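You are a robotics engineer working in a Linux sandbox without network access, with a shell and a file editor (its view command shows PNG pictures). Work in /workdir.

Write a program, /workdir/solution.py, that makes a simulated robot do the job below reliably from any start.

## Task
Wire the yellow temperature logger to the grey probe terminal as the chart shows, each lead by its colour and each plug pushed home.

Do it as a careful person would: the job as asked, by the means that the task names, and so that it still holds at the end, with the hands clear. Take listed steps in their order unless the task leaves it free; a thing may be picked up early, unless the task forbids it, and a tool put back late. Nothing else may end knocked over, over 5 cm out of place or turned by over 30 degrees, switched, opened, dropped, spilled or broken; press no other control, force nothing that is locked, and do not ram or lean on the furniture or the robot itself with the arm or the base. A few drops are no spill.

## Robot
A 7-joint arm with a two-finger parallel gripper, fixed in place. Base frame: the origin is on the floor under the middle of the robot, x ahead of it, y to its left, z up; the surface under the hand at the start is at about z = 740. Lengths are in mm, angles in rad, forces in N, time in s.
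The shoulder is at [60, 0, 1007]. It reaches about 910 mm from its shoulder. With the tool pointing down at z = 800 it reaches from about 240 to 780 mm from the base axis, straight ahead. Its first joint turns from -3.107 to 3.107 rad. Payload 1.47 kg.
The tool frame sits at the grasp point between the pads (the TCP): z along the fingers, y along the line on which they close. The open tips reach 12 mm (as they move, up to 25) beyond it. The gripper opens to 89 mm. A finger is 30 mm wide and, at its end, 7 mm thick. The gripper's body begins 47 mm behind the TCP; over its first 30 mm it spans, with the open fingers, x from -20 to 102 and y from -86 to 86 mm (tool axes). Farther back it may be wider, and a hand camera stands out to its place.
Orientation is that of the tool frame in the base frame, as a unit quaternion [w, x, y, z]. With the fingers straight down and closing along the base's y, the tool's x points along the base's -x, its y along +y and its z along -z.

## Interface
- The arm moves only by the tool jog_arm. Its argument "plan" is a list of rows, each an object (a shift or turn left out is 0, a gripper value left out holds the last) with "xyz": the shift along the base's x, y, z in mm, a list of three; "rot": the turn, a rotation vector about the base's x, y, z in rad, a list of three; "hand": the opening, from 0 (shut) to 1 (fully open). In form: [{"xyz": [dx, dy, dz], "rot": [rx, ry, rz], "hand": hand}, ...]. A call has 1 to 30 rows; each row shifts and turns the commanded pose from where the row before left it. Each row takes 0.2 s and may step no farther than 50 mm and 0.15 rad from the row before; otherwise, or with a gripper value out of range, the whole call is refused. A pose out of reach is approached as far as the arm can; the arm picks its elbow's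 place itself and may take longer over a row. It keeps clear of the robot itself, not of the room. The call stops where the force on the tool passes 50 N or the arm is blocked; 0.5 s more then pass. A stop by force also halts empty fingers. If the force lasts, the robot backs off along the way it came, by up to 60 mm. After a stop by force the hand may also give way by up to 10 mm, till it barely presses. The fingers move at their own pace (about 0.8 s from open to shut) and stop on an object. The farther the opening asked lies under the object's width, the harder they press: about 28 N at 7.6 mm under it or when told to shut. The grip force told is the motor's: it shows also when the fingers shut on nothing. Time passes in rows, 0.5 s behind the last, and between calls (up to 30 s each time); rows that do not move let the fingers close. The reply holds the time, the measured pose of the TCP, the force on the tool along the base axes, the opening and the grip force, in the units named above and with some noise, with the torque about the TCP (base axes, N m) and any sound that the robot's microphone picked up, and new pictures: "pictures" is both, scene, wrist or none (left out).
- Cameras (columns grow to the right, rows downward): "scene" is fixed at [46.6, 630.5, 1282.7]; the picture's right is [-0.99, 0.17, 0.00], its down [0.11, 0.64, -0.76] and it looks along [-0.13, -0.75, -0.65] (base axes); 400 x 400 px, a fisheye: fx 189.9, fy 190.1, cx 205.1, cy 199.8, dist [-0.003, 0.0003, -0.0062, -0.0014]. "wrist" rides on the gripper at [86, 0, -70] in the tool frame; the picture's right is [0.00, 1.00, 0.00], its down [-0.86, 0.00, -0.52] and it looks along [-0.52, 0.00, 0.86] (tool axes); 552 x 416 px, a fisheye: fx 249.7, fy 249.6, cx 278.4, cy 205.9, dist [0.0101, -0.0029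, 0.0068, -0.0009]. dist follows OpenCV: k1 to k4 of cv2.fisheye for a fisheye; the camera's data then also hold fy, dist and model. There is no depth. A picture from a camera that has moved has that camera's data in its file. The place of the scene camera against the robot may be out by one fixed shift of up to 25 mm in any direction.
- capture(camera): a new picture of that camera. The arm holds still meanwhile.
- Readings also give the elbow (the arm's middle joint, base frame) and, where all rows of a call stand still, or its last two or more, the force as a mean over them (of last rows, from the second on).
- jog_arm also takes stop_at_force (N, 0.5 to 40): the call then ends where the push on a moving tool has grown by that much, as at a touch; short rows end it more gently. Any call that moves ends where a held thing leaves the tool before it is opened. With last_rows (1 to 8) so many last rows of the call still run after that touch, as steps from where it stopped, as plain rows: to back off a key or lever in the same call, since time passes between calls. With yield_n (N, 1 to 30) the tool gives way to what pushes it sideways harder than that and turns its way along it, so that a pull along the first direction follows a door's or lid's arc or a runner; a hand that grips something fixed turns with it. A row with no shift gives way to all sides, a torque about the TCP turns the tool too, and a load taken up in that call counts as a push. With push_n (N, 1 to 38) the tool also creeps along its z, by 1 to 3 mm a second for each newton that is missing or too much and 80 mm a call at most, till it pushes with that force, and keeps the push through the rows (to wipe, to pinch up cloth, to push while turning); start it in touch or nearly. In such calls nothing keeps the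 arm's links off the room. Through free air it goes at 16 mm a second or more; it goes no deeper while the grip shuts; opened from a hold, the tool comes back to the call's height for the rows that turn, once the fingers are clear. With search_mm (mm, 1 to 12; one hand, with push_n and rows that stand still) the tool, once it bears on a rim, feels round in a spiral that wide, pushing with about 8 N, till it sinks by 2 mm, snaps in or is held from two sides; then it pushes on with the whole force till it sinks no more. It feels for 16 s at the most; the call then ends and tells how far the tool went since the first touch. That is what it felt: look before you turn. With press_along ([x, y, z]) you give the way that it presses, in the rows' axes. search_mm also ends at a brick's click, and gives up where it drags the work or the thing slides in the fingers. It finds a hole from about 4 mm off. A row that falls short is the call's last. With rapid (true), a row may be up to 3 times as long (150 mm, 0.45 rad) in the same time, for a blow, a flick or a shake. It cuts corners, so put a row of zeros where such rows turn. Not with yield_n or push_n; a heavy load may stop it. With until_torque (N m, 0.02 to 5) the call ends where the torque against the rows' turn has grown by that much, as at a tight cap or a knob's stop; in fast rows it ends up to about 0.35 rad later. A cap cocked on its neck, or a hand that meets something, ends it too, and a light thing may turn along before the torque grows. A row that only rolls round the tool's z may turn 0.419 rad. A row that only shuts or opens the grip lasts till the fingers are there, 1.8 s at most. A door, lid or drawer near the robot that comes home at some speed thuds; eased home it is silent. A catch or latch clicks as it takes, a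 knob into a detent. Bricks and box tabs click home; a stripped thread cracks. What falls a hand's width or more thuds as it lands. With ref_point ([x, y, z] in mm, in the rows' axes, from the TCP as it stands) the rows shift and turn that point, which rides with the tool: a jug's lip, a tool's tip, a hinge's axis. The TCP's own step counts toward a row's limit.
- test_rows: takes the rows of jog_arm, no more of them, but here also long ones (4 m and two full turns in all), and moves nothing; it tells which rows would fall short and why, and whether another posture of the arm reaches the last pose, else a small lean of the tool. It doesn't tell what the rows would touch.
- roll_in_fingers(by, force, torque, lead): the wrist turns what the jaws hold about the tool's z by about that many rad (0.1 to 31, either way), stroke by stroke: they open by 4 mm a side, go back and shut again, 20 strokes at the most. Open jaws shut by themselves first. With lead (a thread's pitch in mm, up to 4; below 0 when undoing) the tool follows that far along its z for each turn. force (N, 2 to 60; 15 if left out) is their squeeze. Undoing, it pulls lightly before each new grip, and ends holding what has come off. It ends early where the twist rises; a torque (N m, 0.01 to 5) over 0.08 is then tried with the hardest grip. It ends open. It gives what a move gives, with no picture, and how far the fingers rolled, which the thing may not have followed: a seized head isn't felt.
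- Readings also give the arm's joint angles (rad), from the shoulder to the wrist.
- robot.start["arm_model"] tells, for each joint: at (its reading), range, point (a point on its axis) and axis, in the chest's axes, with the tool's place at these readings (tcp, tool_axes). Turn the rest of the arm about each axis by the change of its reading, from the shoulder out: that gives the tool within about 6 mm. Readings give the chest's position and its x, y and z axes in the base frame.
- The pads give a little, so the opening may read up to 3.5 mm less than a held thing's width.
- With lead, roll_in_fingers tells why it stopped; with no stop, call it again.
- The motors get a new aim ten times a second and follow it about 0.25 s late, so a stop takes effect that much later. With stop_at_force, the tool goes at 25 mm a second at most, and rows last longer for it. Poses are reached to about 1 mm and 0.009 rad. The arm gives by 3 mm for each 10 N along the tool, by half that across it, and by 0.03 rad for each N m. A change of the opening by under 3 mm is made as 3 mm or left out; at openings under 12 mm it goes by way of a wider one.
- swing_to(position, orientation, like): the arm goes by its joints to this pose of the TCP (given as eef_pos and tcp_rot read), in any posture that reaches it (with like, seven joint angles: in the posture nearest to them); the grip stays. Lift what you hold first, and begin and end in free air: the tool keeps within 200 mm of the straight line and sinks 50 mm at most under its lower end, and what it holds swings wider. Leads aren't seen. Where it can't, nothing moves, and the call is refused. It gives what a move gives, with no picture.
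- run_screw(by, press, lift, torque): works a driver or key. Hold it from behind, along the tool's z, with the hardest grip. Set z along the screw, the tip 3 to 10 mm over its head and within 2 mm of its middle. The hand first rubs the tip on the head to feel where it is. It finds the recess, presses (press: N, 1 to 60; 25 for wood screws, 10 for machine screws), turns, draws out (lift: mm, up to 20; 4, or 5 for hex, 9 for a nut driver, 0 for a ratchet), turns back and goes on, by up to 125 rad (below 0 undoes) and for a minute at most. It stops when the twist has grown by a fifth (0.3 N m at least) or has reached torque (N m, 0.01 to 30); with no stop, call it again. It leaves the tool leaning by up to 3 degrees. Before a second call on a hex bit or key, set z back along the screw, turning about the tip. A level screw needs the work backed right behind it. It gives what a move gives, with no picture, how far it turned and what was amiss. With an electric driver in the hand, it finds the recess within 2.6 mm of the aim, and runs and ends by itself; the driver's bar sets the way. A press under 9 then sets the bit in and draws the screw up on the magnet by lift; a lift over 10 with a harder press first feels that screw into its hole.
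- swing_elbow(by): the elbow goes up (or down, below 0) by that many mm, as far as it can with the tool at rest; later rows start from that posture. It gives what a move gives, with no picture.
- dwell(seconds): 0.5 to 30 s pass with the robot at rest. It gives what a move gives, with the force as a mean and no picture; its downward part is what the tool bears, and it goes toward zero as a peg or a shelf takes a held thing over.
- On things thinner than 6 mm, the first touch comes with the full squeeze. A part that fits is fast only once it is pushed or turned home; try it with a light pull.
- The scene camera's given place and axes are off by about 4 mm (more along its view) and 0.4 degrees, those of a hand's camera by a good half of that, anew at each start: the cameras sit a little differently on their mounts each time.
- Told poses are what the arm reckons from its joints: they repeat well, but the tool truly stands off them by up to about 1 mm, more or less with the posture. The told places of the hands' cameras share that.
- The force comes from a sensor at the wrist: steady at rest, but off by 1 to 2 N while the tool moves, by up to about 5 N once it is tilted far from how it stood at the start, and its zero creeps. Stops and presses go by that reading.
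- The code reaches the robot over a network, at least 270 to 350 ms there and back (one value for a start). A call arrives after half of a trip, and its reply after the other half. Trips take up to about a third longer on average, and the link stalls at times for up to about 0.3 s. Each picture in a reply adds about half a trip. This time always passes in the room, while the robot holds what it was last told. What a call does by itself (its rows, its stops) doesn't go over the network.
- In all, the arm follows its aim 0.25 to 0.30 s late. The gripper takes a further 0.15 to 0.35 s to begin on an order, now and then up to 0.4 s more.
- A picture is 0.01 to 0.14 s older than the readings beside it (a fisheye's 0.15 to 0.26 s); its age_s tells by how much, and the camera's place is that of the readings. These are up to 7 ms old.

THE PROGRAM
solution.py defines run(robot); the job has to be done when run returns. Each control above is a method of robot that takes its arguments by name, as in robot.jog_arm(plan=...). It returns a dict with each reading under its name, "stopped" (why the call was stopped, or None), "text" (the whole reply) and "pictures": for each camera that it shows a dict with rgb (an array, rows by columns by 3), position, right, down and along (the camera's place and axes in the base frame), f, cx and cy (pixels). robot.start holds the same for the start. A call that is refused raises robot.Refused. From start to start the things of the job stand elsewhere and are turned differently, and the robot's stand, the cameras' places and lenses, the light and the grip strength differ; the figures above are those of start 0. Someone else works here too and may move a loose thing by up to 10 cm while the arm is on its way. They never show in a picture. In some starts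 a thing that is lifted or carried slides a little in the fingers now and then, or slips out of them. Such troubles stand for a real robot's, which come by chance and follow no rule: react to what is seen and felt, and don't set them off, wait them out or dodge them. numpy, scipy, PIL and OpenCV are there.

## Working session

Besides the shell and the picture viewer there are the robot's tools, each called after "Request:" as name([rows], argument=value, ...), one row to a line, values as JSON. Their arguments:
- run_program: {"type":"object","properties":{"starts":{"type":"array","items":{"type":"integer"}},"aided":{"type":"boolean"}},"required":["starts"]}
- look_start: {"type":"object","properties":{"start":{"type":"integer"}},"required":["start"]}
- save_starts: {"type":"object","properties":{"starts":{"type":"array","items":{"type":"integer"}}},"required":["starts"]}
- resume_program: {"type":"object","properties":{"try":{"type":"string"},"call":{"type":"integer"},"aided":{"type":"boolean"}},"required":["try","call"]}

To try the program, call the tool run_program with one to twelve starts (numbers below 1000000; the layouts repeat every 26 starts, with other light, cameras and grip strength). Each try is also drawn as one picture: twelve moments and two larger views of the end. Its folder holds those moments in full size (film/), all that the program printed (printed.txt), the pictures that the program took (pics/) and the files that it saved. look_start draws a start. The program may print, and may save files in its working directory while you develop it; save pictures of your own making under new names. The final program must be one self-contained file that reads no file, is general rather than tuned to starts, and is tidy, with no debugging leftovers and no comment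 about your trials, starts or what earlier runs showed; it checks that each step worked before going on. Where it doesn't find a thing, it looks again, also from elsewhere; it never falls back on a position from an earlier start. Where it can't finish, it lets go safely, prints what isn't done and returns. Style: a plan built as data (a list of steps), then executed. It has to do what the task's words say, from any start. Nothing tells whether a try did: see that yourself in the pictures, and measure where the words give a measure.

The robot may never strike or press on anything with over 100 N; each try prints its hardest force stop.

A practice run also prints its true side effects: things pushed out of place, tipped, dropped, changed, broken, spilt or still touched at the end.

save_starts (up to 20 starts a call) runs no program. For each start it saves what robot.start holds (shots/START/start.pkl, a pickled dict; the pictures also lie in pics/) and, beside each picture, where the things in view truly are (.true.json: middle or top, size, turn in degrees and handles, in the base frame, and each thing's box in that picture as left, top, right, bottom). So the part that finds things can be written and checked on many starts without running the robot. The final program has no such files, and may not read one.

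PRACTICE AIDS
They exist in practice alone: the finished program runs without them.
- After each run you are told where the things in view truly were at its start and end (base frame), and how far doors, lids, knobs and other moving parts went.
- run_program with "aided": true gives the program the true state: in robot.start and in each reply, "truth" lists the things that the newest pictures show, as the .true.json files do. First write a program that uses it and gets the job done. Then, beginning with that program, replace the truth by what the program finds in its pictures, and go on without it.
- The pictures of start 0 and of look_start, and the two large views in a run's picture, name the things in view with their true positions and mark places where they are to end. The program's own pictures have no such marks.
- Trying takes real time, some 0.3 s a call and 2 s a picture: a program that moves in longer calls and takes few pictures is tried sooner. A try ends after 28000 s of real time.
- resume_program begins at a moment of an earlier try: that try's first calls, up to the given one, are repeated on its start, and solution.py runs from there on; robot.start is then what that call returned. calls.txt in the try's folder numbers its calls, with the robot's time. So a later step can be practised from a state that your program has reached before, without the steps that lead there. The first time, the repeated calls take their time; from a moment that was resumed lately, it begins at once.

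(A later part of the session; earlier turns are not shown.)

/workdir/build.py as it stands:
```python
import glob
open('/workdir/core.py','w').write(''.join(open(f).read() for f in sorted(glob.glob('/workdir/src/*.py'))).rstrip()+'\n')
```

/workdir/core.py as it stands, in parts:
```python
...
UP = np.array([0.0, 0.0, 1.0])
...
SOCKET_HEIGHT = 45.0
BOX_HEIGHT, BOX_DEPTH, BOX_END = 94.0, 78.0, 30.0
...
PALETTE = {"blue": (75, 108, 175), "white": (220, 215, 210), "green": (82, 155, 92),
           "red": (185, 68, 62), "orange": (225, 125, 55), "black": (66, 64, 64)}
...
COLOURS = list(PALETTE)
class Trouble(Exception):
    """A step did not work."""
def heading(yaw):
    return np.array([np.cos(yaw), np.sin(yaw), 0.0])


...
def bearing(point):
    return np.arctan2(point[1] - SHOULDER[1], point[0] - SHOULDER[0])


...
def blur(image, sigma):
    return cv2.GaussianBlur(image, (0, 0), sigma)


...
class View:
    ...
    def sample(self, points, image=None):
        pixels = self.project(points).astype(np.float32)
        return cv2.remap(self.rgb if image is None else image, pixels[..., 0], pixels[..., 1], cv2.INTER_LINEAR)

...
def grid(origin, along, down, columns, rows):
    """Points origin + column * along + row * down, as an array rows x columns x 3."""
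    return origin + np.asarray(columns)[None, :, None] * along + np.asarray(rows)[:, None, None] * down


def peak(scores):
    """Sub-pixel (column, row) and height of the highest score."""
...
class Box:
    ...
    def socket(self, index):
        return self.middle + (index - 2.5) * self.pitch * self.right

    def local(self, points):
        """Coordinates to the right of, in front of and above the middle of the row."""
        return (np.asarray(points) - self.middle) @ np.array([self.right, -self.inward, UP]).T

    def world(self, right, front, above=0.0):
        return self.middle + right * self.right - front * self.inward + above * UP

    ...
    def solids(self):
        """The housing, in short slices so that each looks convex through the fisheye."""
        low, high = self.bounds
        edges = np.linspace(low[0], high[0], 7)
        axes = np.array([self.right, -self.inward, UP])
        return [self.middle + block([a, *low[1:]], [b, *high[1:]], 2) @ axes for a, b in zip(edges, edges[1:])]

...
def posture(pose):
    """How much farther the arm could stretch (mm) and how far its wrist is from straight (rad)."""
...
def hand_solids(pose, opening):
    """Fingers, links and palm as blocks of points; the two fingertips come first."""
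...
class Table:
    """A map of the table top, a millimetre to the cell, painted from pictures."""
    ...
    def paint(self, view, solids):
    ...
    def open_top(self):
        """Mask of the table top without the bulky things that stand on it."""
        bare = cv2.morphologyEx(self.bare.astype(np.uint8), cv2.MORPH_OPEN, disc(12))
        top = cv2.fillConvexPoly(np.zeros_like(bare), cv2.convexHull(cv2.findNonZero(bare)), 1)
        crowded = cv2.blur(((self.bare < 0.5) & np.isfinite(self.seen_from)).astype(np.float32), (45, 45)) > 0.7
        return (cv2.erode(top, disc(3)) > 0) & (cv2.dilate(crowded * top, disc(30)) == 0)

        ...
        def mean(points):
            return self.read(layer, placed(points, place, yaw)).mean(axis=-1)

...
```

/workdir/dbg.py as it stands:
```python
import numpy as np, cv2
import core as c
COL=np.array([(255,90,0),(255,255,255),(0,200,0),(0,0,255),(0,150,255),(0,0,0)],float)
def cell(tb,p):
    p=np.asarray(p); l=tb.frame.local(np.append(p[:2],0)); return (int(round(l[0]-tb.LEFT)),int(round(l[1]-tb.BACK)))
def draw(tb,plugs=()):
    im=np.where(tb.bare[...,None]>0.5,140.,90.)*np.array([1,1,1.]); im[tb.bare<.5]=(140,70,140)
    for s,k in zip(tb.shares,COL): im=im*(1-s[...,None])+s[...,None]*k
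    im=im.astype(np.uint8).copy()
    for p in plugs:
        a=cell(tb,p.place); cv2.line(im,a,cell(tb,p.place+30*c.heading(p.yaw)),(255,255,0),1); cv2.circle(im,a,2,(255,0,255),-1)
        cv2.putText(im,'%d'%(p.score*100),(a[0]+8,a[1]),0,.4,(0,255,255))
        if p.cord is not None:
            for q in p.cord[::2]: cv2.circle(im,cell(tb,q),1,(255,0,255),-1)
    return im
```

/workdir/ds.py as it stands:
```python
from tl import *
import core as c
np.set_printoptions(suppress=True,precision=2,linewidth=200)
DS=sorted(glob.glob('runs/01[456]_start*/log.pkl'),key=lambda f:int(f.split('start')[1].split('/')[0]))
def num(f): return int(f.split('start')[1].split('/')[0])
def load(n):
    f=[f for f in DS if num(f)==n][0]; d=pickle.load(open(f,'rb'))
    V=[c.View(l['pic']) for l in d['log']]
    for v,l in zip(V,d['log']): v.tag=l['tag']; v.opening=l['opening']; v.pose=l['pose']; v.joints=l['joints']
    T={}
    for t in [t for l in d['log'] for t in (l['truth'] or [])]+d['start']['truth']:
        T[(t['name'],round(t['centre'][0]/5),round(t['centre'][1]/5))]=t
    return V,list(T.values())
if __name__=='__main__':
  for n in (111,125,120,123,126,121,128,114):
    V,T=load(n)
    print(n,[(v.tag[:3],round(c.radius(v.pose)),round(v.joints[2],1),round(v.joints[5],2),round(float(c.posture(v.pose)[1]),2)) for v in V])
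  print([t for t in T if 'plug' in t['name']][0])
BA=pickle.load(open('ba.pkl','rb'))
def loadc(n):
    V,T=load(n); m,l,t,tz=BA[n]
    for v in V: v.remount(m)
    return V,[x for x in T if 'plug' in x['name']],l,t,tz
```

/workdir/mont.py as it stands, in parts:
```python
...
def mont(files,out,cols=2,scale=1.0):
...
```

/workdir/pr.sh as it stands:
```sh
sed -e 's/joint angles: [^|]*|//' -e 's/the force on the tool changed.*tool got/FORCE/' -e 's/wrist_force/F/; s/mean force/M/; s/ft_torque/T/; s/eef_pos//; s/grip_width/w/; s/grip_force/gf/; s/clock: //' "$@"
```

View /workdir/v/a.png

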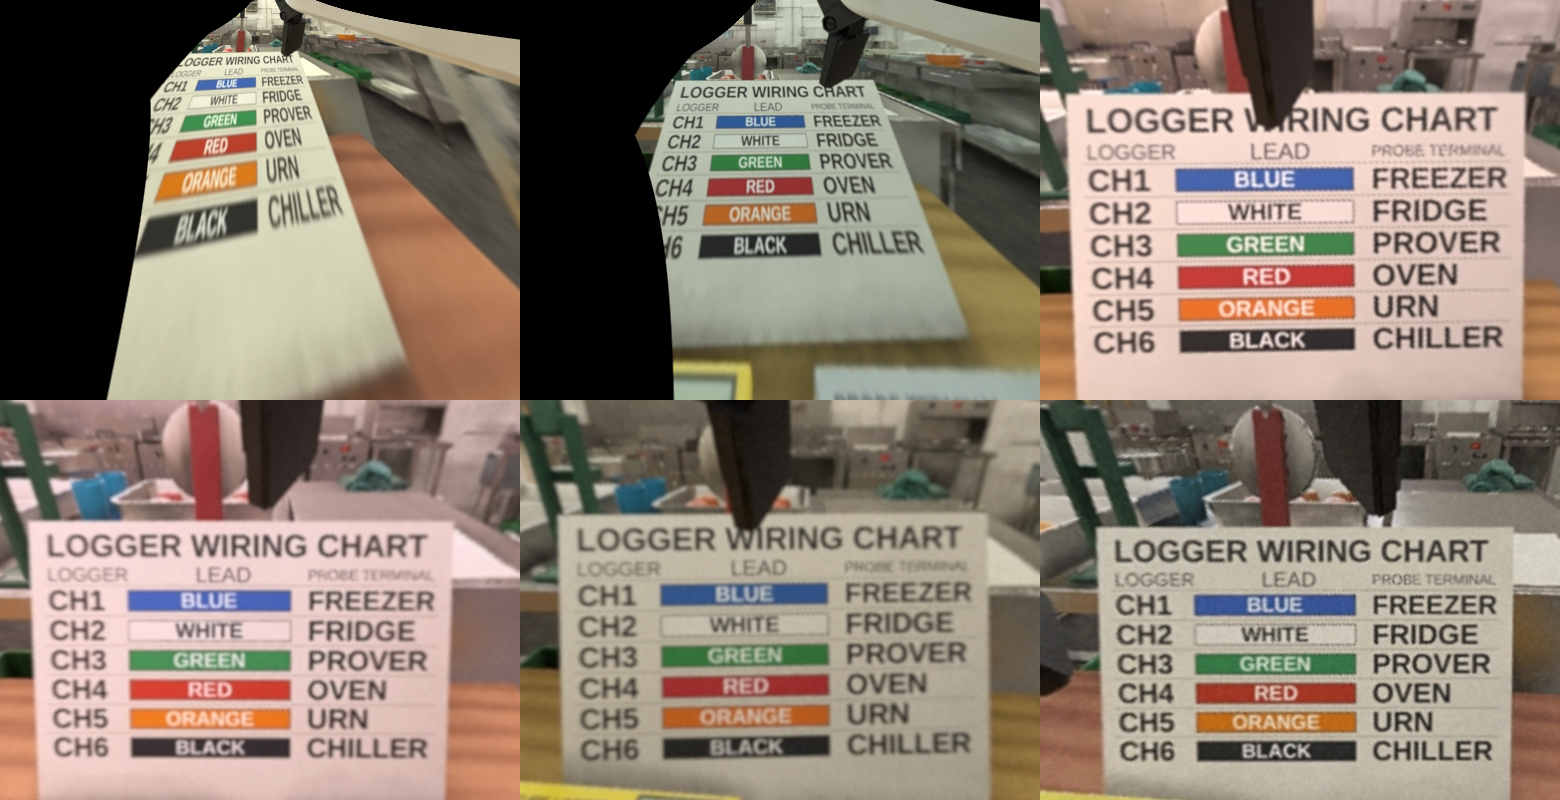

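```bash
cd /workdir && cat > src/25_chart.py <<'E'
# ---------------------------------------------------------------- chart

ROW_PITCH, BAR_WIDTH, BAR_HEIGHT = 32.5, 170, 22


def ink(rgb, size):
    """How much darker than the paper around it each pixel is."""
    darkest = blur(rgb.min(axis=2), 0.5)
    paper = blur(cv2.morphologyEx(darkest, cv2.MORPH_CLOSE, np.ones((size, size), np.uint8)), 3)
    return np.clip(1 - darkest / (paper + 1), 0, 1)


def word_shape(patch):
    """A word cut to its outline and brought to a common size and contrast."""
    strong = patch > 0.5 * np.percentile(patch, 98)
    bands, _ = ndimage.label(strong.sum(axis=1) > 0.15 * strong.sum(axis=1).max())
    rows = np.nonzero(bands == bands[np.argmax(blur(strong.sum(axis=1).astype(float), 3))])[0]
    columns = np.nonzero(strong[rows].sum(axis=0) > 1)[0]
    if len(rows) < 4 or len(columns) < 8:
        raise Trouble("a word cannot be made out")
    shape = blur(cv2.resize(patch[rows[0]:rows[-1] + 1, columns[0]:columns[-1] + 1], (96, 16)), 1.5)
    return (shape - shape.mean()) / shape.std()


def read_chart(view, logger, terminal):
    """The colour and the word's shape in each row of the chart that leans behind the boxes."""
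    rows = np.arange(round(6 * ROW_PITCH))
    comb = np.zeros((len(rows), BAR_WIDTH + 24), np.float32)
    comb[np.abs(rows % ROW_PITCH - ROW_PITCH / 2) < BAR_HEIGHT / 2, 12:-12] = 1
    middle = (logger.middle + terminal.middle) / 2 + 100 * UP
    tries = []
    for behind, turn in itertools.product(range(130, 251, 10), np.linspace(-0.15, 0.15, 7)):
        up_slope = np.cos(0.55) * UP + np.sin(0.55) * heading(logger.yaw + turn)
        flat = view.sample(grid(middle + behind * logger.inward, heading(logger.yaw + turn - np.pi / 2), -up_slope,
                                np.arange(-250, 300), np.arange(-200, 180)))
        scores = cv2.matchTemplate(ink(flat, 31), comb, cv2.TM_CCOEFF_NORMED)[:, :-170]
        tries.append((*peak(scores), flat))
    place, score, flat = max(tries, key=lambda attempt: attempt[1])
    if score < 0.5:
        raise Trouble("the chart is not in view")
    left, top = place.round().astype(int) + [12, 0]
    tones, words = [], []
    for row in range(6):
        line = round(top + (row + 0.5) * ROW_PITCH)
        paper = np.percentile(flat[line - 10:line + 10, left + BAR_WIDTH + 5:left + BAR_WIDTH + 100], 85, axis=(0, 1))
        tones.append(np.median(flat[line - 5:line + 6, left + 8:left + 30], axis=(0, 1)) / paper)
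        words.append(word_shape(ink(flat, 15)[line - 14:line + 15, left + BAR_WIDTH + 10:left + BAR_WIDTH + 152]))
    named = np.array(list(PALETTE.values())) / PALETTE["white"]
    return [COLOURS[i] for i in linear_sum_assignment(cdist(tones, named))[1]], words, score


def read_labels(view, box):
    """The shapes of the words on the box's top, one over each socket."""
    step = 0.4
    flat = view.sample(grid(box.world(0, 0, BOX_HEIGHT - SOCKET_HEIGHT - 2), box.right, box.inward,
                            np.arange(-3.2, 3.2, step / box.pitch) * box.pitch, np.arange(28, 3, -step)))
    words = ink(flat, 15)
    line = np.argmax(blur(words.mean(axis=1), 5))
    gaps = blur(words[max(line - 8, 0):line + 8].max(axis=0), 2.5).ravel()
    cuts = ((np.arange(7) + 0.2) * box.pitch / step).astype(int)
    cuts = [cut - 12 + np.argmin(gaps[cut - 12:cut + 12]) for cut in cuts]
    return [word_shape(words[:, a:b]) for a, b in zip(cuts, cuts[1:])]


def match_words(words, labels):
    """For each word of the chart the socket whose label reads the same."""
    likeness = np.array([[np.mean(word * label) for label in labels] for word in words])
    rows, sockets = linear_sum_assignment(-likeness)
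    return sockets, likeness


E
python3 build.py; cat > t9.py <<'E'
from ds import *
import time
ims=[]
for n in range(104,130):
    V,T,l,t,tz=loadc(n); t0=time.time()
    try:
        cols,words,sc=c.read_chart([v for v in V if v.tag=='chart'][0],l,t)
        labs=c.read_labels([v for v in V if v.tag=='top'][0],t)
    except c.Trouble as e: print(n,e); continue
    s,L=c.match_words(words,labs); g=L[range(6),s]; M=L.copy(); M[range(6),s]=-1
    print(n,'%.1f %.2f'%(time.time()-t0,sc),[x[:3] for x in cols],s,g,M.max().round(2))
    ims.append(np.vstack([np.hstack(words),np.hstack([labs[i] for i in s])]))
cv2.imwrite('v/a.png',cv2.resize(np.clip(np.vstack(ims)*60+128,0,255).astype(np.uint8),None,fx=1.5,fy=1.5))
E
python3 t9.py
```

```text
104 2.5 0.59 ['blu', 'whi', 'gre', 'red', 'ora', 'bla'] [1 0 3 4 5 2] [0.75 0.76 0.78 0.91 0.97 0.79] 0.45
105 2.4 0.61 ['blu', 'whi', 'gre', 'red', 'ora', 'bla'] [1 0 3 4 5 2] [0.29 0.84 0.81 0.91 0.98 0.81] 0.42
106 2.3 0.61 ['blu', 'whi', 'gre', 'red', 'ora', 'bla'] [1 0 3 4 5 2] [0.81 0.8  0.79 0.92 0.98 0.83] 0.44
107 2.4 0.61 ['blu', 'whi', 'gre', 'red', 'ora', 'bla'] [1 0 3 4 5 2] [0.32 0.89 0.85 0.93 0.97 0.87] 0.45
108 2.3 0.53 ['blu', 'whi', 'gre', 'red', 'ora', 'bla'] [1 0 2 5 4 3] [ 0.18  0.89  0.06  0.16  0.42 -0.07] 0.35
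109 2.4 0.64 ['blu', 'whi', 'gre', 'red', 'ora', 'bla'] [1 0 3 4 5 2] [0.73 0.83 0.9  0.97 0.97 0.91] 0.45
110 2.4 0.62 ['blu', 'whi', 'gre', 'red', 'ora', 'bla'] [1 0 3 4 5 2] [0.76 0.88 0.84 0.93 0.97 0.91] 0.47
111 2.4 0.64 ['blu', 'whi', 'gre', 'red', 'ora', 'bla'] [1 0 3 4 5 2] [0.7  0.73 0.8  0.91 0.98 0.88] 0.41
112 2.4 0.63 ['blu', 'whi', 'gre', 'red', 'ora', 'bla'] [1 0 3 4 5 2] [0.72 0.88 0.92 0.97 0.99 0.91] 0.4
113 2.4 0.61 ['blu', 'whi', 'gre', 'red', 'ora', 'bla'] [1 0 3 4 5 2] [0.84 0.79 0.78 0.86 0.95 0.9 ] 0.46
114 2.5 0.63 ['blu', 'whi', 'gre', 'red', 'ora', 'bla'] [1 0 3 4 5 2] [0.75 0.76 0.8  0.91 0.98 0.84] 0.51
115 2.4 0.63 ['blu', 'whi', 'gre', 'red', 'ora', 'bla'] [1 0 3 4 5 2] [0.61 0.8  0.85 0.97 0.98 0.86] 0.49
116 2.5 0.63 ['blu', 'whi', 'gre', 'red', 'ora', 'bla'] [1 0 3 4 5 2] [0.58 0.88 0.89 0.96 0.99 0.89] 0.45
117 2.6 0.63 ['blu', 'whi', 'gre', 'red', 'ora', 'bla'] [1 0 3 4 5 2] [0.74 0.73 0.88 0.96 0.96 0.81] 0.5
118 2.6 0.62 ['blu', 'whi', 'gre', 'red', 'ora', 'bla'] [1 0 3 4 5 2] [0.65 0.75 0.8  0.96 0.98 0.78] 0.47
119 2.5 0.63 ['blu', 'whi', 'gre', 'red', 'ora', 'bla'] [1 0 3 4 5 2] [0.49 0.84 0.8  0.96 0.96 0.87] 0.44
120 2.5 0.61 ['blu', 'whi', 'gre', 'red', 'ora', 'bla'] [1 0 3 4 5 2] [0.4  0.55 0.61 0.94 0.97 0.72] 0.41
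121 2.6 0.63 ['blu', 'whi', 'gre', 'red', 'ora', 'bla'] [1 0 3 4 5 2] [0.7  0.85 0.84 0.94 0.96 0.9 ] 0.44
122 2.6 0.64 ['blu', 'whi', 'gre', 'red', 'ora', 'bla'] [1 0 3 4 5 2] [0.56 0.87 0.89 0.97 0.95 0.92] 0.46
123 2.4 0.63 ['blu', 'whi', 'gre', 'red', 'ora', 'bla'] [1 0 3 4 5 2] [0.63 0.92 0.84 0.98 0.98 0.91] 0.48
124 2.4 0.64 ['blu', 'whi', 'gre', 'red', 'ora', 'bla'] [1 0 3 4 5 2] [0.68 0.9  0.93 0.93 0.95 0.92] 0.36
125 2.5 0.63 ['blu', 'whi', 'gre', 'red', 'ora', 'bla'] [1 0 3 4 5 2] [0.68 0.89 0.9  0.94 0.98 0.87] 0.44
126 2.4 0.62 ['blu', 'whi', 'gre', 'red', 'ora', 'bla'] [1 0 3 4 5 2] [0.85 0.85 0.82 0.94 0.98 0.87] 0.43
127 2.4 0.64 ['blu', 'whi', 'gre', 'red', 'ora', 'bla'] [1 0 3 4 5 2] [0.75 0.87 0.94 0.97 0.99 0.89] 0.45
128 2.4 0.63 ['blu', 'whi', 'gre', 'red', 'ora', 'bla'] [1 0 3 4 5 2] [0.53 0.82 0.89 0.93 0.98 0.9 ] 0.46
129 2.5 0.62 ['blu', 'whi', 'gre', 'red', 'ora', 'bla'] [1 0 3 4 5 2] [0.61 0.92 0.86 0.95 0.98 0.89] 0.39
```

```bash
cd /workdir && cat > t10.py <<'E'
from ds import *
ims=[]
for n in (108,105,120,119):
    V,T,l,t,tz=loadc(n)
    v=[v for v in V if v.tag=='chart'][0]
    middle=(l.middle+t.middle)/2+100*c.UP
    up=np.cos(.55)*c.UP+np.sin(.55)*l.inward
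    ims.append(v.sample(c.grid(middle+185*l.inward,l.right,-up,np.arange(-250,300),np.arange(-200,180)))[...,::-1].astype(np.uint8))
    v=[v for v in V if v.tag=='top'][0]; box=t; step=.4
    f=v.sample(c.grid(box.world(0, 0, 47), box.right, box.inward,np.arange(-3.2, 3.2, step / box.pitch) * box.pitch, np.arange(28, 3, -step)))[...,::-1].astype(np.uint8)
    try:
        cols,words,sc=c.read_chart([v for v in V if v.tag=='chart'][0],l,t); labs=c.read_labels(v,t)
        w=np.clip(np.vstack([np.hstack(words),np.hstack([labs[i] for i in [1,0,3,4,5,2]])])*60+128,0,255).astype(np.uint8)
        g=np.zeros((200,700,3),np.uint8); g[:f.shape[0],:f.shape[1]]=f; g[100:132,:576]=w[...,None]; ims.append(g)
    except Exception as e: print(e)
mont(ims,'v/a.png',2,1)
E
python3 t10.py
```

```text
(no output)
```

View /workdir/v/a.png

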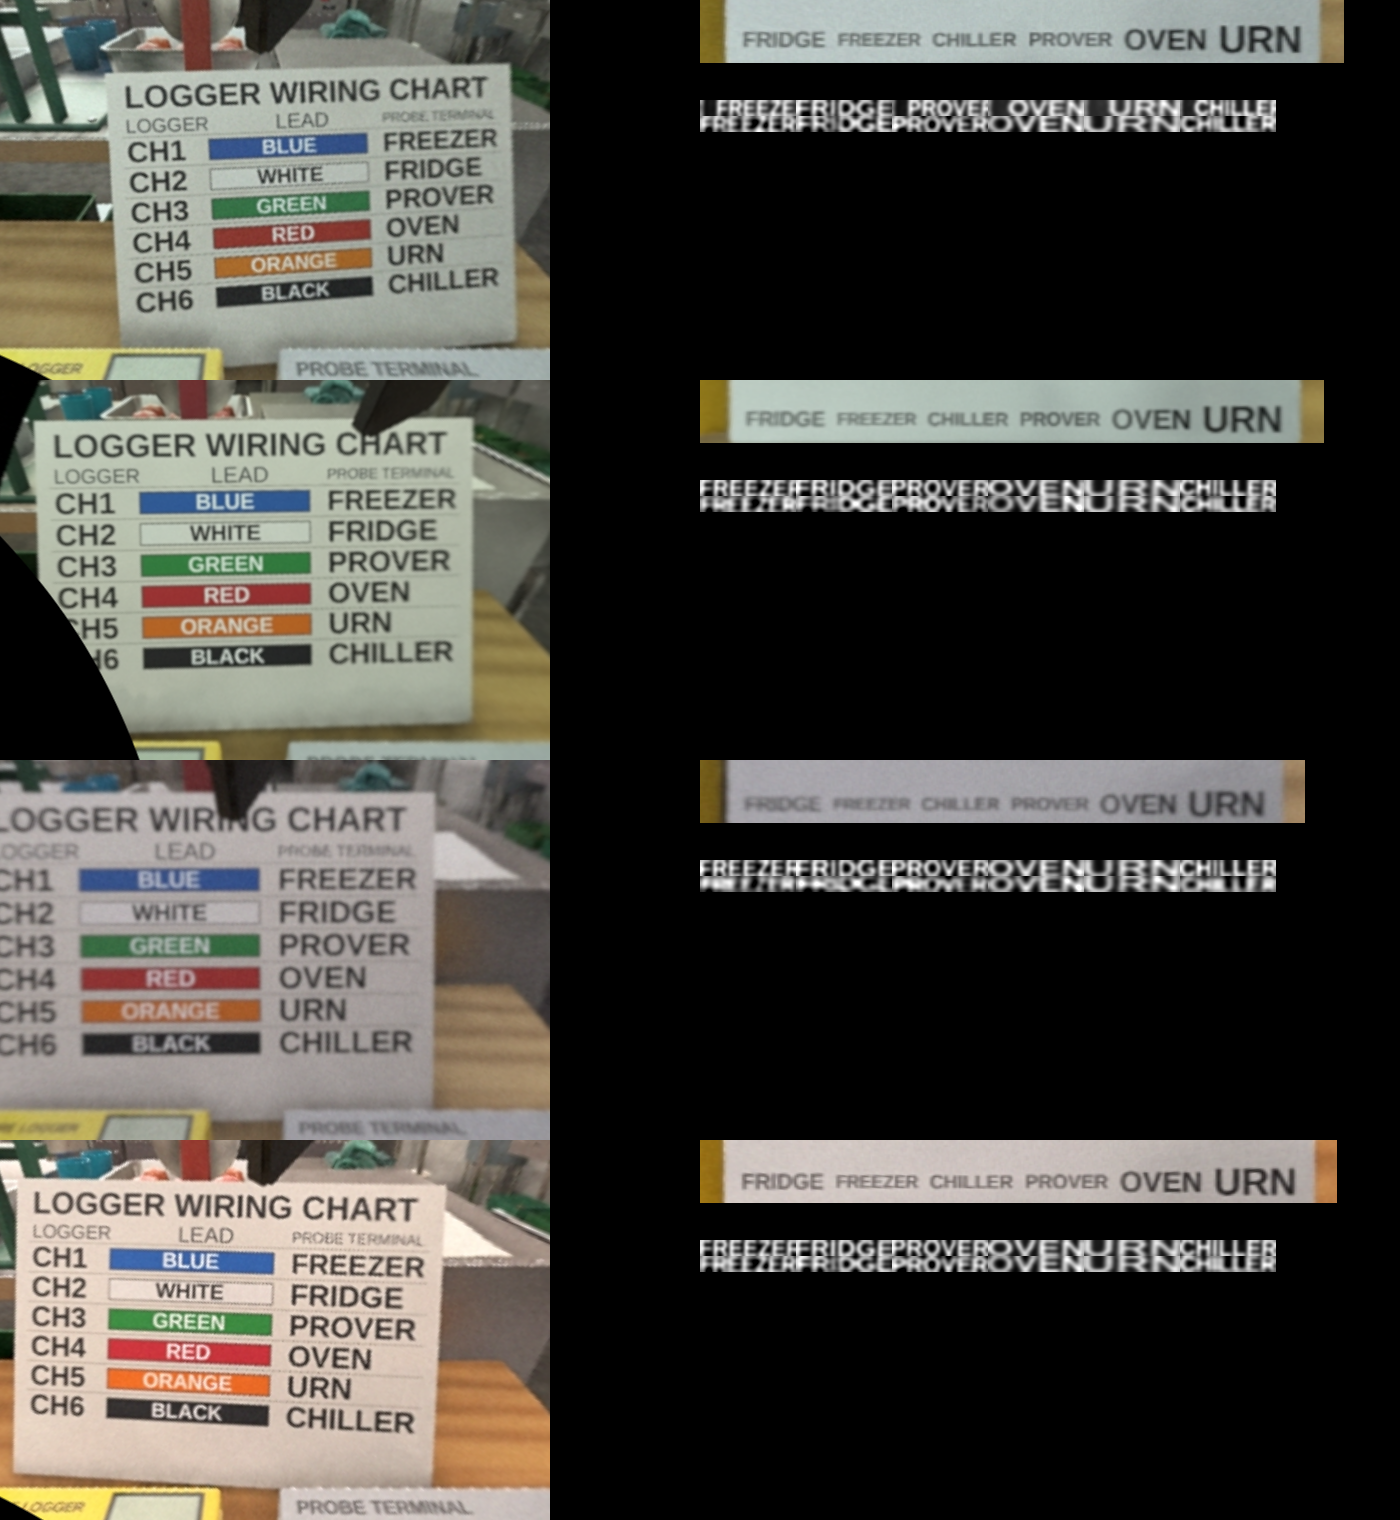

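```bash
cd /workdir && sed -i 's/ROW_PITCH, BAR_WIDTH, BAR_HEIGHT = 32.5, 170, 22/ROW_PITCH, BAR_WIDTH, BAR_HEIGHT = 32.5, 178, 22/; s/np.arange(-250, 300), np.arange(-200, 180)/np.arange(-280, 380), np.arange(-200, 180)/; s/left + BAR_WIDTH + 10:left + BAR_WIDTH + 152/left + BAR_WIDTH + 9:left + BAR_WIDTH + 163/' src/25_chart.py && python3 build.py && python3 t9.py
```

```text
104 2.9 0.61 ['blu', 'whi', 'gre', 'red', 'ora', 'bla'] [1 0 3 4 5 2] [0.75 0.76 0.78 0.91 0.97 0.79] 0.45
105 2.8 0.64 ['blu', 'whi', 'gre', 'red', 'ora', 'bla'] [1 0 3 4 5 2] [0.77 0.84 0.82 0.91 0.98 0.82] 0.4
106 2.9 0.65 ['blu', 'whi', 'gre', 'red', 'ora', 'bla'] [1 0 3 4 5 2] [0.83 0.8  0.79 0.92 0.98 0.83] 0.44
107 2.9 0.65 ['blu', 'whi', 'gre', 'red', 'ora', 'bla'] [1 0 3 4 5 2] [0.9  0.89 0.89 0.93 0.97 0.93] 0.45
108 3.1 0.67 ['blu', 'whi', 'gre', 'red', 'ora', 'bla'] [1 0 3 4 5 2] [0.89 0.89 0.87 0.95 0.95 0.91] 0.48
109 2.9 0.67 ['blu', 'whi', 'gre', 'red', 'ora', 'bla'] [1 0 3 4 5 2] [0.87 0.8  0.91 0.96 0.98 0.92] 0.44
110 2.9 0.66 ['blu', 'whi', 'gre', 'red', 'ora', 'bla'] [1 0 3 4 5 2] [0.83 0.88 0.84 0.93 0.97 0.91] 0.47
111 2.8 0.66 ['blu', 'whi', 'gre', 'red', 'ora', 'bla'] [1 0 3 4 5 2] [0.8  0.73 0.8  0.91 0.98 0.88] 0.41
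112 3.0 0.67 ['blu', 'whi', 'gre', 'red', 'ora', 'bla'] [1 0 3 4 5 2] [0.82 0.88 0.92 0.97 0.99 0.91] 0.4
113 2.9 0.64 ['blu', 'whi', 'gre', 'red', 'ora', 'bla'] [1 0 3 4 5 2] [0.84 0.79 0.78 0.86 0.95 0.9 ] 0.46
114 2.9 0.66 ['blu', 'whi', 'gre', 'red', 'ora', 'bla'] [1 0 3 4 5 2] [0.77 0.76 0.8  0.91 0.98 0.84] 0.51
115 2.9 0.68 ['blu', 'whi', 'gre', 'red', 'ora', 'bla'] [1 0 3 4 5 2] [0.8  0.8  0.85 0.97 0.98 0.86] 0.49
116 2.9 0.67 ['blu', 'whi', 'gre', 'red', 'ora', 'bla'] [1 0 3 4 5 2] [0.88 0.88 0.89 0.96 0.99 0.89] 0.45
117 2.8 0.65 ['blu', 'whi', 'gre', 'red', 'ora', 'bla'] [1 0 3 4 5 2] [0.86 0.73 0.88 0.96 0.96 0.81] 0.5
118 2.9 0.65 ['blu', 'whi', 'gre', 'red', 'ora', 'bla'] [1 0 3 4 5 2] [0.73 0.75 0.8  0.96 0.98 0.78] 0.47
119 2.9 0.66 ['blu', 'whi', 'gre', 'red', 'ora', 'bla'] [1 0 3 4 5 2] [0.87 0.84 0.8  0.96 0.96 0.87] 0.44
120 2.9 0.66 ['blu', 'whi', 'gre', 'red', 'ora', 'bla'] [1 0 3 4 5 2] [0.56 0.55 0.61 0.94 0.97 0.72] 0.41
121 2.8 0.65 ['blu', 'whi', 'gre', 'red', 'ora', 'bla'] [1 0 3 4 5 2] [0.88 0.84 0.84 0.95 0.98 0.91] 0.44
122 2.8 0.67 ['blu', 'whi', 'gre', 'red', 'ora', 'bla'] [1 0 3 4 5 2] [0.88 0.87 0.89 0.97 0.95 0.92] 0.46
123 2.9 0.67 ['blu', 'whi', 'gre', 'red', 'ora', 'bla'] [1 0 3 4 5 2] [0.85 0.92 0.84 0.98 0.98 0.91] 0.48
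124 2.9 0.68 ['blu', 'whi', 'gre', 'red', 'ora', 'bla'] [1 0 3 4 5 2] [0.77 0.9  0.93 0.93 0.95 0.92] 0.38
125 3.0 0.66 ['blu', 'whi', 'gre', 'red', 'ora', 'bla'] [1 0 3 4 5 2] [0.79 0.89 0.9  0.94 0.98 0.87] 0.44
126 3.0 0.67 ['blu', 'whi', 'gre', 'red', 'ora', 'bla'] [1 0 3 4 5 2] [0.85 0.84 0.79 0.94 0.97 0.88] 0.43
127 2.9 0.67 ['blu', 'whi', 'gre', 'red', 'ora', 'bla'] [1 0 3 4 5 2] [0.87 0.87 0.94 0.97 0.99 0.89] 0.45
128 2.9 0.67 ['blu', 'whi', 'gre', 'red', 'ora', 'bla'] [1 0 3 4 5 2] [0.87 0.82 0.89 0.93 0.98 0.9 ] 0.46
129 3.0 0.67 ['blu', 'whi', 'gre', 'red', 'ora', 'bla'] [1 0 3 4 5 2] [0.82 0.92 0.86 0.95 0.98 0.92] 0.39
```

```bash
cd /workdir && ls runs/010_start5 runs/009_start5; for r in 009 010; do echo == $r; cat runs/${r}_start5/calls.txt | cut -c1-220 | tail -14; sh pr.sh runs/${r}_start5/printed.txt | cut -c1-420 | tail -14; done
```

```text
runs/009_start5:
calls.txt
film
film.png
pics
printed.txt
solution.py

runs/010_start5:
calls.txt
film
film.png
pics
printed.txt
solution.py
== 009
17 39.4 s jog_arm
18 45.2 s jog_arm
19 45.7 s capture
20 47.3 s jog_arm
21 64.8 s jog_arm
22 65.2 s capture
23 82.5 s jog_arm
24 82.9 s capture
25 100.2 s jog_arm
26 100.6 s capture
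27 117.9 s jog_arm
28 118.3 s capture
29 125.7 s jog_arm
30 126.0 s capture
## V1 12 real 29.5 64.8 | : [569.9, 97.3, 810.0] | F: [-7.1, -0.4, -0.8] | M: [-7.89, 0.19, -0.19] | T: [-0.01, 0.22, -0.02] | w: 14.4 | gf: 28.1 |  the tool went since the first touch: [1.8, 0.0, 0.1] | rot err [0.23 1.61 0.03] cmd [567.7  97.3 810. ]
   TRUTH [([582.0, 96.0, 788.0], -93.0, 91), ([513.0, -78.0, 752.0], -92.0, 89)]
## V1 15 real 27.9 82.5 | : [570.4, 97.2, 810.2] | F: [-8.1, -0.8, -0.8] | M: [-8.04, 0.16, -0.54] | T: [0.04, 0.2, -0.01] | w: 14.4 | gf: 27.9 |  the tool went since the first touch: [0.7, -0.1, 0.0] | rot err [ 0.17 -0.2   0.23] cmd [569.9  97.3 810. ]
   TRUTH [([583.0, 96.0, 788.0], -93.0, 91), ([513.0, -78.0, 752.0], -92.0, 89)]
## V1 18 real 32.4 100.2 | : [571.5, 97.5, 810.2] | F: [-8.2, 1.1, -0.9] | M: [-8.01, 0.66, -0.34] | T: [0.02, 0.2, 0.03] | w: 14.8 | gf: 27.8 |  the tool went since the first touch: [1.1, 0.1, 0.1] | rot err [ 0.06  0.2  -0.4 ] cmd [570.4  97.2 810.2]
   TRUTH [([583.0, 96.0, 788.0], -93.0, 91), ([513.0, -78.0, 752.0], -92.0, 90)]
## V1 21 real 31.7 117.9 | : [572.8, 97.5, 810.4] | F: [-8.2, -0.1, -0.8] | M: [-7.97, 0.15, -0.67] | T: [0.02, 0.21, 0.0] | w: 14.8 | gf: 27.7 |  the tool went since the first touch: [1.3, 0.0, 0.1] | rot err [-0.03  0.    0.2 ] cmd [571.5  97.5 810.2]
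   TRUTH [([585.0, 96.0, 788.0], -93.0, 91), ([513.0, -78.0, 752.0], -92.0, 90)]
## V1 24 real 11.3 125.7 | : [574.0, 97.2, 809.7] | F: [2.2, 0.0, -0.4] | M: [-8.65, -0.16, -0.97] | T: [-0.01, 0.03, 0.02] | w: 14.8 | gf: 28.0 |  the tool went since the first touch: [1.0, -0.5, -0.6] | heard: snap | stopped in row 3: it sank and bears again, or is held from two sides; the commanded pose is now the measured one | rot err [ 1.57 -2.04  0.02] cmd [572.8  97.5 810.4]
   TRUTH [([586.0, 96.0, 788.0], -93.0, 92), ([513.0, -78.0, 752.0], -92.0, 90)]
== 010
21 49.4 s jog_arm
22 51.4 s jog_arm
23 51.7 s capture
24 54.6 s jog_arm
25 56.9 s jog_arm
26 57.3 s capture
27 59.7 s jog_arm
28 60.1 s capture
29 62.6 s jog_arm
30 63.0 s capture
31 65.5 s jog_arm
32 65.9 s capture
33 68.4 s jog_arm
34 68.9 s capture
## open real 1.3 49.4 | : [567.7, 97.3, 810.0] | F: [-0.4, 0.1, -0.2] | M: [-0.23, -0.03, -0.13] | T: [-0.02, -0.05, 0.0] | w: 22.4 | gf: 0.1 |  rot err [0. 0. 0.] cmd [567.7  97.3 810. ]
##  real 0.9 51.4 | : [543.6, 97.8, 800.4] | F: [-0.1, -0.1, 0.1] | M: [-0.02, -0.12, 0.43] | T: [0.02, -0.01, 0.0] | w: 22.4 | gf: 0.1 |  rot err [ 0.08 -0.   -0.01] cmd [544.  98. 800.]
   TRUTH [([580.0, 96.0, 788.0], -92.0, 91), ([513.0, -78.0, 752.0], -92.0, 89)]
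## fork real 1.7 54.6 | : [543.6, 97.8, 800.5] | F: [0.1, -0.4, 0.3] | M: [0.1, -0.26, 0.34] | T: [0.06, 0.01, 0.0] | w: 8.8 | gf: 0.1 |  rot err [ 0.08 -0.2  -0.01] cmd [544.  98. 800.]
## V2 8 real 2.8 56.9 | : [549.0, 97.9, 799.6] | F: [-7.3, 1.4, 0.8] | M: [-5.07, 1.04, 0.46] | T: [0.01, 0.05, 0.04] | w: 8.8 | gf: 0.1 |  rot err [0.29 0.59 0.19] cmd [544.  98. 800.]
   TRUTH [([580.0, 96.0, 787.0], -92.0, 93), ([513.0, -78.0, 752.0], -92.0, 89)]
## V2 12 real 2.5 59.7 | : [549.1, 98.0, 799.6] | F: [-12.1, 0.6, 1.3] | M: [-11.54, 0.58, 1.11] | T: [0.04, 0.11, 0.02] | w: 8.8 | gf: 0.8 |  rot err [ 0.02  0.6  -0.2 ] cmd [549.   97.9 799.6]
   TRUTH [([580.0, 96.0, 787.0], -92.0, 93), ([513.0, -78.0, 752.0], -92.0, 89)]
## V2 16 real 2.9 62.6 | : [550.3, 98.4, 800.0] | F: [-14.9, 0.4, 0.6] | M: [-14.72, 0.42, 1.14] | T: [0.03, 0.13, 0.01] | w: 8.8 | gf: 0.2 |  rot err [0.01 0.4  0.  ] cmd [549.1  98.  799.6]
   TRUTH [([581.0, 96.0, 787.0], -92.0, 92), ([513.0, -78.0, 752.0], -92.0, 89)]
## V2 20 real 2.7 65.5 | : [551.1, 98.6, 800.0] | F: [-19.5, 1.0, 1.2] | M: [-18.83, 0.56, 0.95] | T: [0.05, 0.21, 0.0] | w: 8.8 | gf: 0.5 |  rot err [0.01 0.4  0.  ] cmd [550.3  98.4 800. ]
   TRUTH [([582.0, 96.0, 787.0], -93.0, 92), ([513.0, -78.0, 752.0], -92.0, 89)]
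## V2 24 real 3.1 68.4 | : [554.7, 98.1, 800.9] | F: [-16.9, 0.2, -0.2] | M: [-20.82, 0.38, 0.86] | T: [0.07, 0.19, 0.0] | w: 8.8 | gf: 0.1 |  heard: snap | rot err [-0.61 -0.39 -0.01] cmd [551.1  98.6 800. ]
   TRUTH [([586.0, 96.0, 788.0], -92.0, 91), ([513.0, -78.0, 752.0], -92.0, 90)]
```

```bash
cd /workdir && cat t4.py; python3 - <<'E'
from ds import *
def gp(place,yaw,p):
    a=11-24.5*np.sin(p)-15*np.cos(p); h=1.3+24.5*np.cos(p)+15*np.sin(p)-7.25
    return np.array([*(place+a*c.heading(yaw)+h*c.UP),yaw,p,0])
for n in range(104,130):
    m,l,t,tz=BA[n]; s=''
    for b in (l,t):
        for i in range(6):
            for p in (0,.2,.38,.5,.7):
                sp,bend=c.posture(gp(b.socket(i)-14*b.inward,b.yaw,p))
                if sp>13: break
            s+=' %.2f'%p
        s+=' (%.2f)|'%bend
    print(n,s,'%.2f %.2f'%(l.yaw-c.bearing(l.middle),t.yaw-c.bearing(t.middle)))
E
```

```text
from ds import *
import time
out={}
for f in DS:
    n=num(f); V,T=load(n); t=time.time()
    res=[]
    for v in V[:4]:
        if v.tag in('first','second','logger','terminal'):
            L=c.spot_logger(v); b=c.find_socket_row(v,L,True) if L is not None else None
            res.append((v.tag[:3],b is not None, b is not None and c.find_socket_row(v,b.world(300,0),False) is not None))
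    v=[v for v in V if v.tag=='logger'][0]; b=c.find_socket_row(v,c.spot_logger(v),True)
    v=[v for v in V if v.tag=='terminal'][0]; b2=c.find_socket_row(v,b.world(300,0),False) if b else None
    if b2 is None: print(n,res,'FAIL',b); continue
    boxes={'l':b,'t':b2}
    for it,w in enumerate((14,5,3)):
        S=[(v,k,i,p) for v in V for k in boxes for i in range(6) if (p:=c.sight_socket(v,boxes[k],i,w)) is not None]
        m,e=c.adjust(boxes,S)
        for v in V: v.remount(m)
    tz=np.median([t['foot_top_z'][0] for t in T if 'plug' in t['name']])
    l,tt=boxes['l'],boxes['t']
    print(n,''.join('%s%d%d '%r for r in res),len(S),m[:3],m[3:]*57.3,'rms %.2f'%e,'h %.1f %.1f'%(l.middle[2]-tz,tt.middle[2]-tz),'p %.1f %.1f'%(l.pitch,tt.pitch),l.local(tt.middle)[:2],'dyaw %.1f'%((tt.yaw-l.yaw)*57.3),'r',[round(c.radius(p)) for p in (l.socket(0),tt.socket(5))],'rob',l.local(c.SHOULDER)[:2].round())
    out[n]=(m,l,tt,tz)
pickle.dump(out,open('ba.pkl','wb'))
104  0.00 0.00 0.00 0.00 0.00 0.00 (0.90)| 0.00 0.00 0.00 0.20 0.20 0.38 (0.80)| 0.15 0.58
105  0.00 0.00 0.00 0.00 0.00 0.00 (0.88)| 0.00 0.00 0.00 0.00 0.20 0.20 (1.05)| 0.13 0.56
106  0.00 0.00 0.00 0.00 0.00 0.00 (0.90)| 0.00 0.00 0.00 0.00 0.00 0.00 (0.83)| -0.48 -0.01
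107  0.00 0.00 0.00 0.00 0.00 0.00 (0.85)| 0.00 0.00 0.00 0.00 0.00 0.00 (0.89)| -0.34 0.14
108  0.00 0.00 0.00 0.00 0.00 0.00 (0.99)| 0.00 0.00 0.00 0.00 0.00 0.00 (1.06)| -0.29 0.15
109  0.00 0.00 0.00 0.00 0.00 0.00 (0.79)| 0.00 0.00 0.00 0.00 0.00 0.00 (0.73)| -0.53 -0.03
110  0.20 0.20 0.00 0.00 0.00 0.00 (1.01)| 0.00 0.00 0.00 0.00 0.00 0.00 (0.98)| -0.40 0.03
111  0.00 0.00 0.00 0.00 0.00 0.00 (0.79)| 0.00 0.00 0.00 0.00 0.00 0.00 (0.82)| -0.36 0.14
112  0.00 0.00 0.00 0.00 0.00 0.00 (0.71)| 0.00 0.00 0.00 0.00 0.00 0.00 (0.76)| -0.36 0.19
113  0.20 0.00 0.00 0.00 0.00 0.00 (0.91)| 0.00 0.00 0.00 0.00 0.00 0.00 (0.82)| -0.52 -0.06
114  0.00 0.00 0.00 0.00 0.00 0.00 (0.79)| 0.00 0.00 0.00 0.00 0.00 0.00 (0.77)| -0.44 0.06
115  0.00 0.00 0.00 0.00 0.00 0.00 (0.99)| 0.00 0.00 0.00 0.00 0.00 0.00 (1.14)| -0.22 0.22
116  0.00 0.00 0.00 0.00 0.00 0.00 (0.85)| 0.00 0.00 0.00 0.00 0.00 0.00 (0.85)| -0.40 0.08
117  0.00 0.00 0.00 0.00 0.00 0.00 (0.90)| 0.00 0.00 0.00 0.00 0.00 0.00 (0.90)| -0.39 0.08
118  0.00 0.00 0.00 0.00 0.00 0.00 (0.84)| 0.00 0.00 0.00 0.00 0.00 0.00 (0.76)| -0.53 -0.05
119  0.00 0.00 0.00 0.00 0.00 0.00 (0.88)| 0.00 0.00 0.00 0.00 0.00 0.00 (0.95)| -0.29 0.18
120  0.00 0.00 0.00 0.00 0.00 0.00 (0.79)| 0.00 0.00 0.00 0.00 0.00 0.00 (0.74)| -0.48 0.02
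121  0.00 0.00 0.00 0.00 0.00 0.00 (0.72)| 0.00 0.00 0.00 0.00 0.00 0.00 (0.74)| -0.41 0.13
122  0.00 0.00 0.00 0.00 0.00 0.00 (0.88)| 0.00 0.00 0.00 0.00 0.00 0.00 (0.89)| -0.37 0.09
123  0.00 0.00 0.00 0.00 0.00 0.00 (0.74)| 0.00 0.00 0.00 0.00 0.00 0.00 (0.77)| -0.39 0.14
124  0.00 0.00 0.00 0.00 0.00 0.00 (0.92)| 0.00 0.00 0.00 0.00 0.00 0.00 (0.92)| -0.38 0.08
125  0.00 0.00 0.00 0.00 0.00 0.00 (0.79)| 0.00 0.00 0.00 0.00 0.00 0.00 (0.89)| -0.26 0.24
126  0.00 0.00 0.00 0.00 0.00 0.00 (0.76)| 0.00 0.00 0.00 0.00 0.00 0.00 (0.72)| -0.51 0.02
127  0.00 0.00 0.00 0.00 0.00 0.00 (0.92)| 0.00 0.00 0.00 0.00 0.00 0.00 (0.94)| -0.36 0.10
128  0.20 0.00 0.00 0.00 0.00 0.00 (0.99)| 0.00 0.00 0.00 0.00 0.00 0.00 (1.05)| -0.31 0.14
129  0.00 0.00 0.00 0.00 0.00 0.00 (0.78)| 0.00 0.00 0.00 0.00 0.00 0.00 (0.78)| -0.43 0.09
```

```bash
cd /workdir && cat runs/010_start5/solution.py; echo; cat runs/008_start5/solution.py | tail -25; sh pr.sh runs/008_start5/printed.txt | cut -c1-330 | tail -14;  sh pr.sh runs/009_start5/printed.txt | cut -c1-330 | head -8; ls runs/010_start5/pics | head -30 | tr '\n' ' '
```

```text
import sys; sys.path.insert(0,'/workdir')
from ex import *
def run(robot):
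    x=X(robot)
    d=np.array([1,-.04,0]); 
    def tr():
        x.last=robot.capture(camera='wrist')
        print('   TRUTH',[(t['centre'],t['yaw'],t['tilt']) for t in x.last.get('truth',[]) if t['name']=='white plug'])
    x.go(hand=.25,still=3,tag='open')
    x.go([544,98.0,800],tool(np.radians(-2.4),.04),step=10); tr()
    x.go(hand=9/89,still=5,tag='fork')
    for f in (8,12,16,20,24,28,32,36):
        r=x.go(push_n=f,yield_n=1,press_along=list(d),ref_point=[15,0,-12],still=6,tag='V2 %d'%f); tr()
        x.R=R_of(r)
        if 'heard' in r: break

import sys; sys.path.insert(0,'/workdir')
from ex import *
def run(robot):
    x=X(robot)
    R0=tool(np.radians(-2.4),.3)
    x.R=tool(np.radians(-2.9),.3); x.p=np.array([555.84,95.36,807.4])
    d=np.array([1,-.04,0]); 
    c=np.array([556,97.6,810.8])
    def tr():
        x.last=robot.capture(camera='wrist')
        print('   TRUTH',[(t['centre'],t['yaw'],t['tilt']) for t in x.last.get('truth',[]) if t['name']=='white plug'])
    x.go(c+[0,2,-2],R0); x.go(x.p+2*d)
    ref=np.array([40,0,-23.])
    r=x.go(push_n=9,search_mm=5,press_along=list(d),ref_point=list(ref),tag='B'); tr()
    x.R=R_of(r)
    x.go(tag='still')
    x.go(hand=.25,still=3,tag='open'); tr()
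    x.go(c+[-20,0.8,-4],R0,step=10); tr()
    x.go(hand=9/89,still=5,tag='fork'); tr()
    r=x.go(x.p+45*d,step=1.5,stop_at_force=38,tag='push'); tr()
    print(r.keys())
    x.go(x.p-10*d); x.go(hand=.25,still=3); x.go(x.p+[-20,0,40],tool(0,.8)); tr()
## still real 1.1 47.3 | : [567.5, 97.3, 810.0] | F: [0.4, -0.2, -0.2] | M: [0.26, 0.04, -0.24] | T: [0.02, -0.05, 0.01] | w: 14.4 | gf: 28.5 |  rot err [-0.  -0.2  0. ] cmd [567.5  97.3 810. ]
## open real 1.2 49.4 | : [567.5, 97.3, 810.0] | F: [-0.4, 0.1, -0.2] | M: [-0.23, -0.03, -0.13] | T: [-0.02, -0.05, 0.0] | w: 22.4 | gf: 0.2 |  rot err [-0.  -0.2  0. ] cmd [567.5  97.3 810. ]
   TRUTH [([580.0, 96.0, 788.0], -92.0, 91), ([513.0, -78.0, 752.0], -92.0, 89)]
##  real 0.9 52.1 | : [535.5, 98.1, 806.5] | F: [0.2, 0.1, 0.1] | M: [0.05, 0.04, 0.21] | T: [-0.02, 0.04, -0.01] | w: 22.4 | gf: 0.0 |  rot err [ 0.2  -0.11  0.18] cmd [536.   98.4 806.8]
   TRUTH [([580.0, 96.0, 788.0], -92.0, 91), ([513.0, -78.0, 752.0], -92.0, 89)]
## fork real 1.1 55.2 | : [535.6, 98.1, 806.4] | F: [0.2, 0.2, 0.2] | M: [0.09, 0.01, 0.12] | T: [-0.03, 0.06, -0.01] | w: 8.8 | gf: 0.1 |  rot err [ 0.2  -0.11  0.18] cmd [536.   98.4 806.8]
   TRUTH [([580.0, 96.0, 788.0], -92.0, 92), ([513.0, -78.0, 752.0], -92.0, 89)]
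## push real 4.5 60.1 | : [544.3, 98.3, 804.3] | F: [-4.1, -0.2, 0.8] | T: [0.04, -0.01, 0.01] | w: 8.8 | gf: 0.2 |  stopped in row 17: FORCE | rot err [0.31 4.92 0.17] cmd [581.   96.6 806.8]
   TRUTH [([580.0, 96.0, 787.0], -92.0, 93), ([513.0, -78.0, 752.0], -92.0, 89)]
dict_keys(['stopped', 'text', 'clock', '', 'tcp_rot', 'F', 'T', 'w', 'gf', 'joint angles', 'elbow', "joints allow a turn about the tool's z of", 'chest position', 'chest axes', 'stopped in row 17', 'truth', 'pictures'])
##  real 1.4 62.2 | : [534.6, 98.6, 804.9] | F: [0.0, -0.4, -0.1] | M: [-0.2, -0.3, -0.19] | T: [0.05, 0.0, 0.02] | w: 8.8 | gf: 0.0 |  rot err [0.49 4.1  0.2 ] cmd [534.3  98.7 804.3]
##  real 0.9 64.4 | : [534.6, 98.7, 804.8] | F: [0.0, -0.3, -0.1] | M: [0.05, -0.46, -0.19] | T: [0.04, 0.0, 0.01] | w: 21.6 | gf: 0.0 |  rot err [0.49 4.1  0.2 ] cmd [534.3  98.7 804.3]
##  real 0.9 66.7 | : [515.3, 98.8, 845.4] | F: [-0.5, -0.6, -0.3] | M: [-0.24, -0.72, -0.2] | T: [0.05, -0.06, 0.07] | w: 21.6 | gf: 0.1 |  rot err [-0.08  3.75  0.18] cmd [514.3  98.7 844.3]
   TRUTH [([580.0, 96.0, 787.0], -92.0, 92), ([513.0, -78.0, 752.0], -92.0, 89)]
## V1 12 real 29.5 64.8 | : [569.9, 97.3, 810.0] | F: [-7.1, -0.4, -0.8] | M: [-7.89, 0.19, -0.19] | T: [-0.01, 0.22, -0.02] | w: 14.4 | gf: 28.1 |  the tool went since the first touch: [1.8, 0.0, 0.1] | rot err [0.23 1.61 0.03] cmd [567.7  97.3 810. ]
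   TRUTH [([582.0, 96.0, 788.0], -93.0, 91), ([513.0, -78.0, 752.0], -92.0, 89)]
## V1 15 real 27.9 82.5 | : [570.4, 97.2, 810.2] | F: [-8.1, -0.8, -0.8] | M: [-8.04, 0.16, -0.54] | T: [0.04, 0.2, -0.01] | w: 14.4 | gf: 27.9 |  the tool went since the first touch: [0.7, -0.1, 0.0] | rot err [ 0.17 -0.2   0.23] cmd [569.9  97.3 810. ]
   TRUTH [([583.0, 96.0, 788.0], -93.0, 91), ([513.0, -78.0, 752.0], -92.0, 89)]
## V1 18 real 32.4 100.2 | : [571.5, 97.5, 810.2] | F: [-8.2, 1.1, -0.9] | M: [-8.01, 0.66, -0.34] | T: [0.02, 0.2, 0.03] | w: 14.8 | gf: 27.8 |  the tool went since the first touch: [1.1, 0.1, 0.1] | rot err [ 0.06  0.2  -0.4 ] cmd [570.4  97.2 810.2]
   TRUTH [([583.0, 96.0, 788.0], -93.0, 91), ([513.0, -78.0, 752.0], -92.0, 90)]
## V1 21 real 31.7 117.9 | : [572.8, 97.5, 810.4] | F: [-8.2, -0.1, -0.8] | M: [-7.97, 0.15, -0.67] | T: [0.02, 0.21, 0.0] | w: 14.8 | gf: 27.7 |  the tool went since the first touch: [1.3, 0.0, 0.1] | rot err [-0.03  0.    0.2 ] cmd [571.5  97.5 810.2]
   TRUTH [([585.0, 96.0, 788.0], -93.0, 91), ([513.0, -78.0, 752.0], -92.0, 90)]
035_wrist.json 035_wrist.png 039_wrist.json 039_wrist.png 041_wrist.json 041_wrist.png 044_wrist.json 044_wrist.png 046_wrist.json 046_wrist.png 049_wrist.json 049_wrist.png 
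```

```bash
cd /workdir && cat > t11.py <<'E'
from ds import *
import dbg,sys
ims=[];P=[]
for n in range(104,130):
    V,T,l,t,tz=loadc(n); P+=[l.local(x['centre'])[:2] for x in T]
P=np.array(P); print(P.min(0),P.max(0))
for n in map(int,sys.argv[1:]):
    V,T,l,t,tz=loadc(n); tb=c.Table(l,tz)
    for v in V:
        if v.tag=='leads': tb.paint(v,c.hand_solids(v.pose,v.opening)+l.solids()+t.solids())
    im=dbg.draw(tb); m=tb.open_top().astype(np.uint8); cs,_=cv2.findContours(m,cv2.RETR_LIST,cv2.CHAIN_APPROX_NONE); cv2.drawContours(im,cs,-1,(0,255,255),1); ims.append(im)
mont(ims,'v/a.png',2,.85)
E
python3 t11.py 113 118 121 115
```

```text
[-262.69 -118.11] [519.89 221.94]
```

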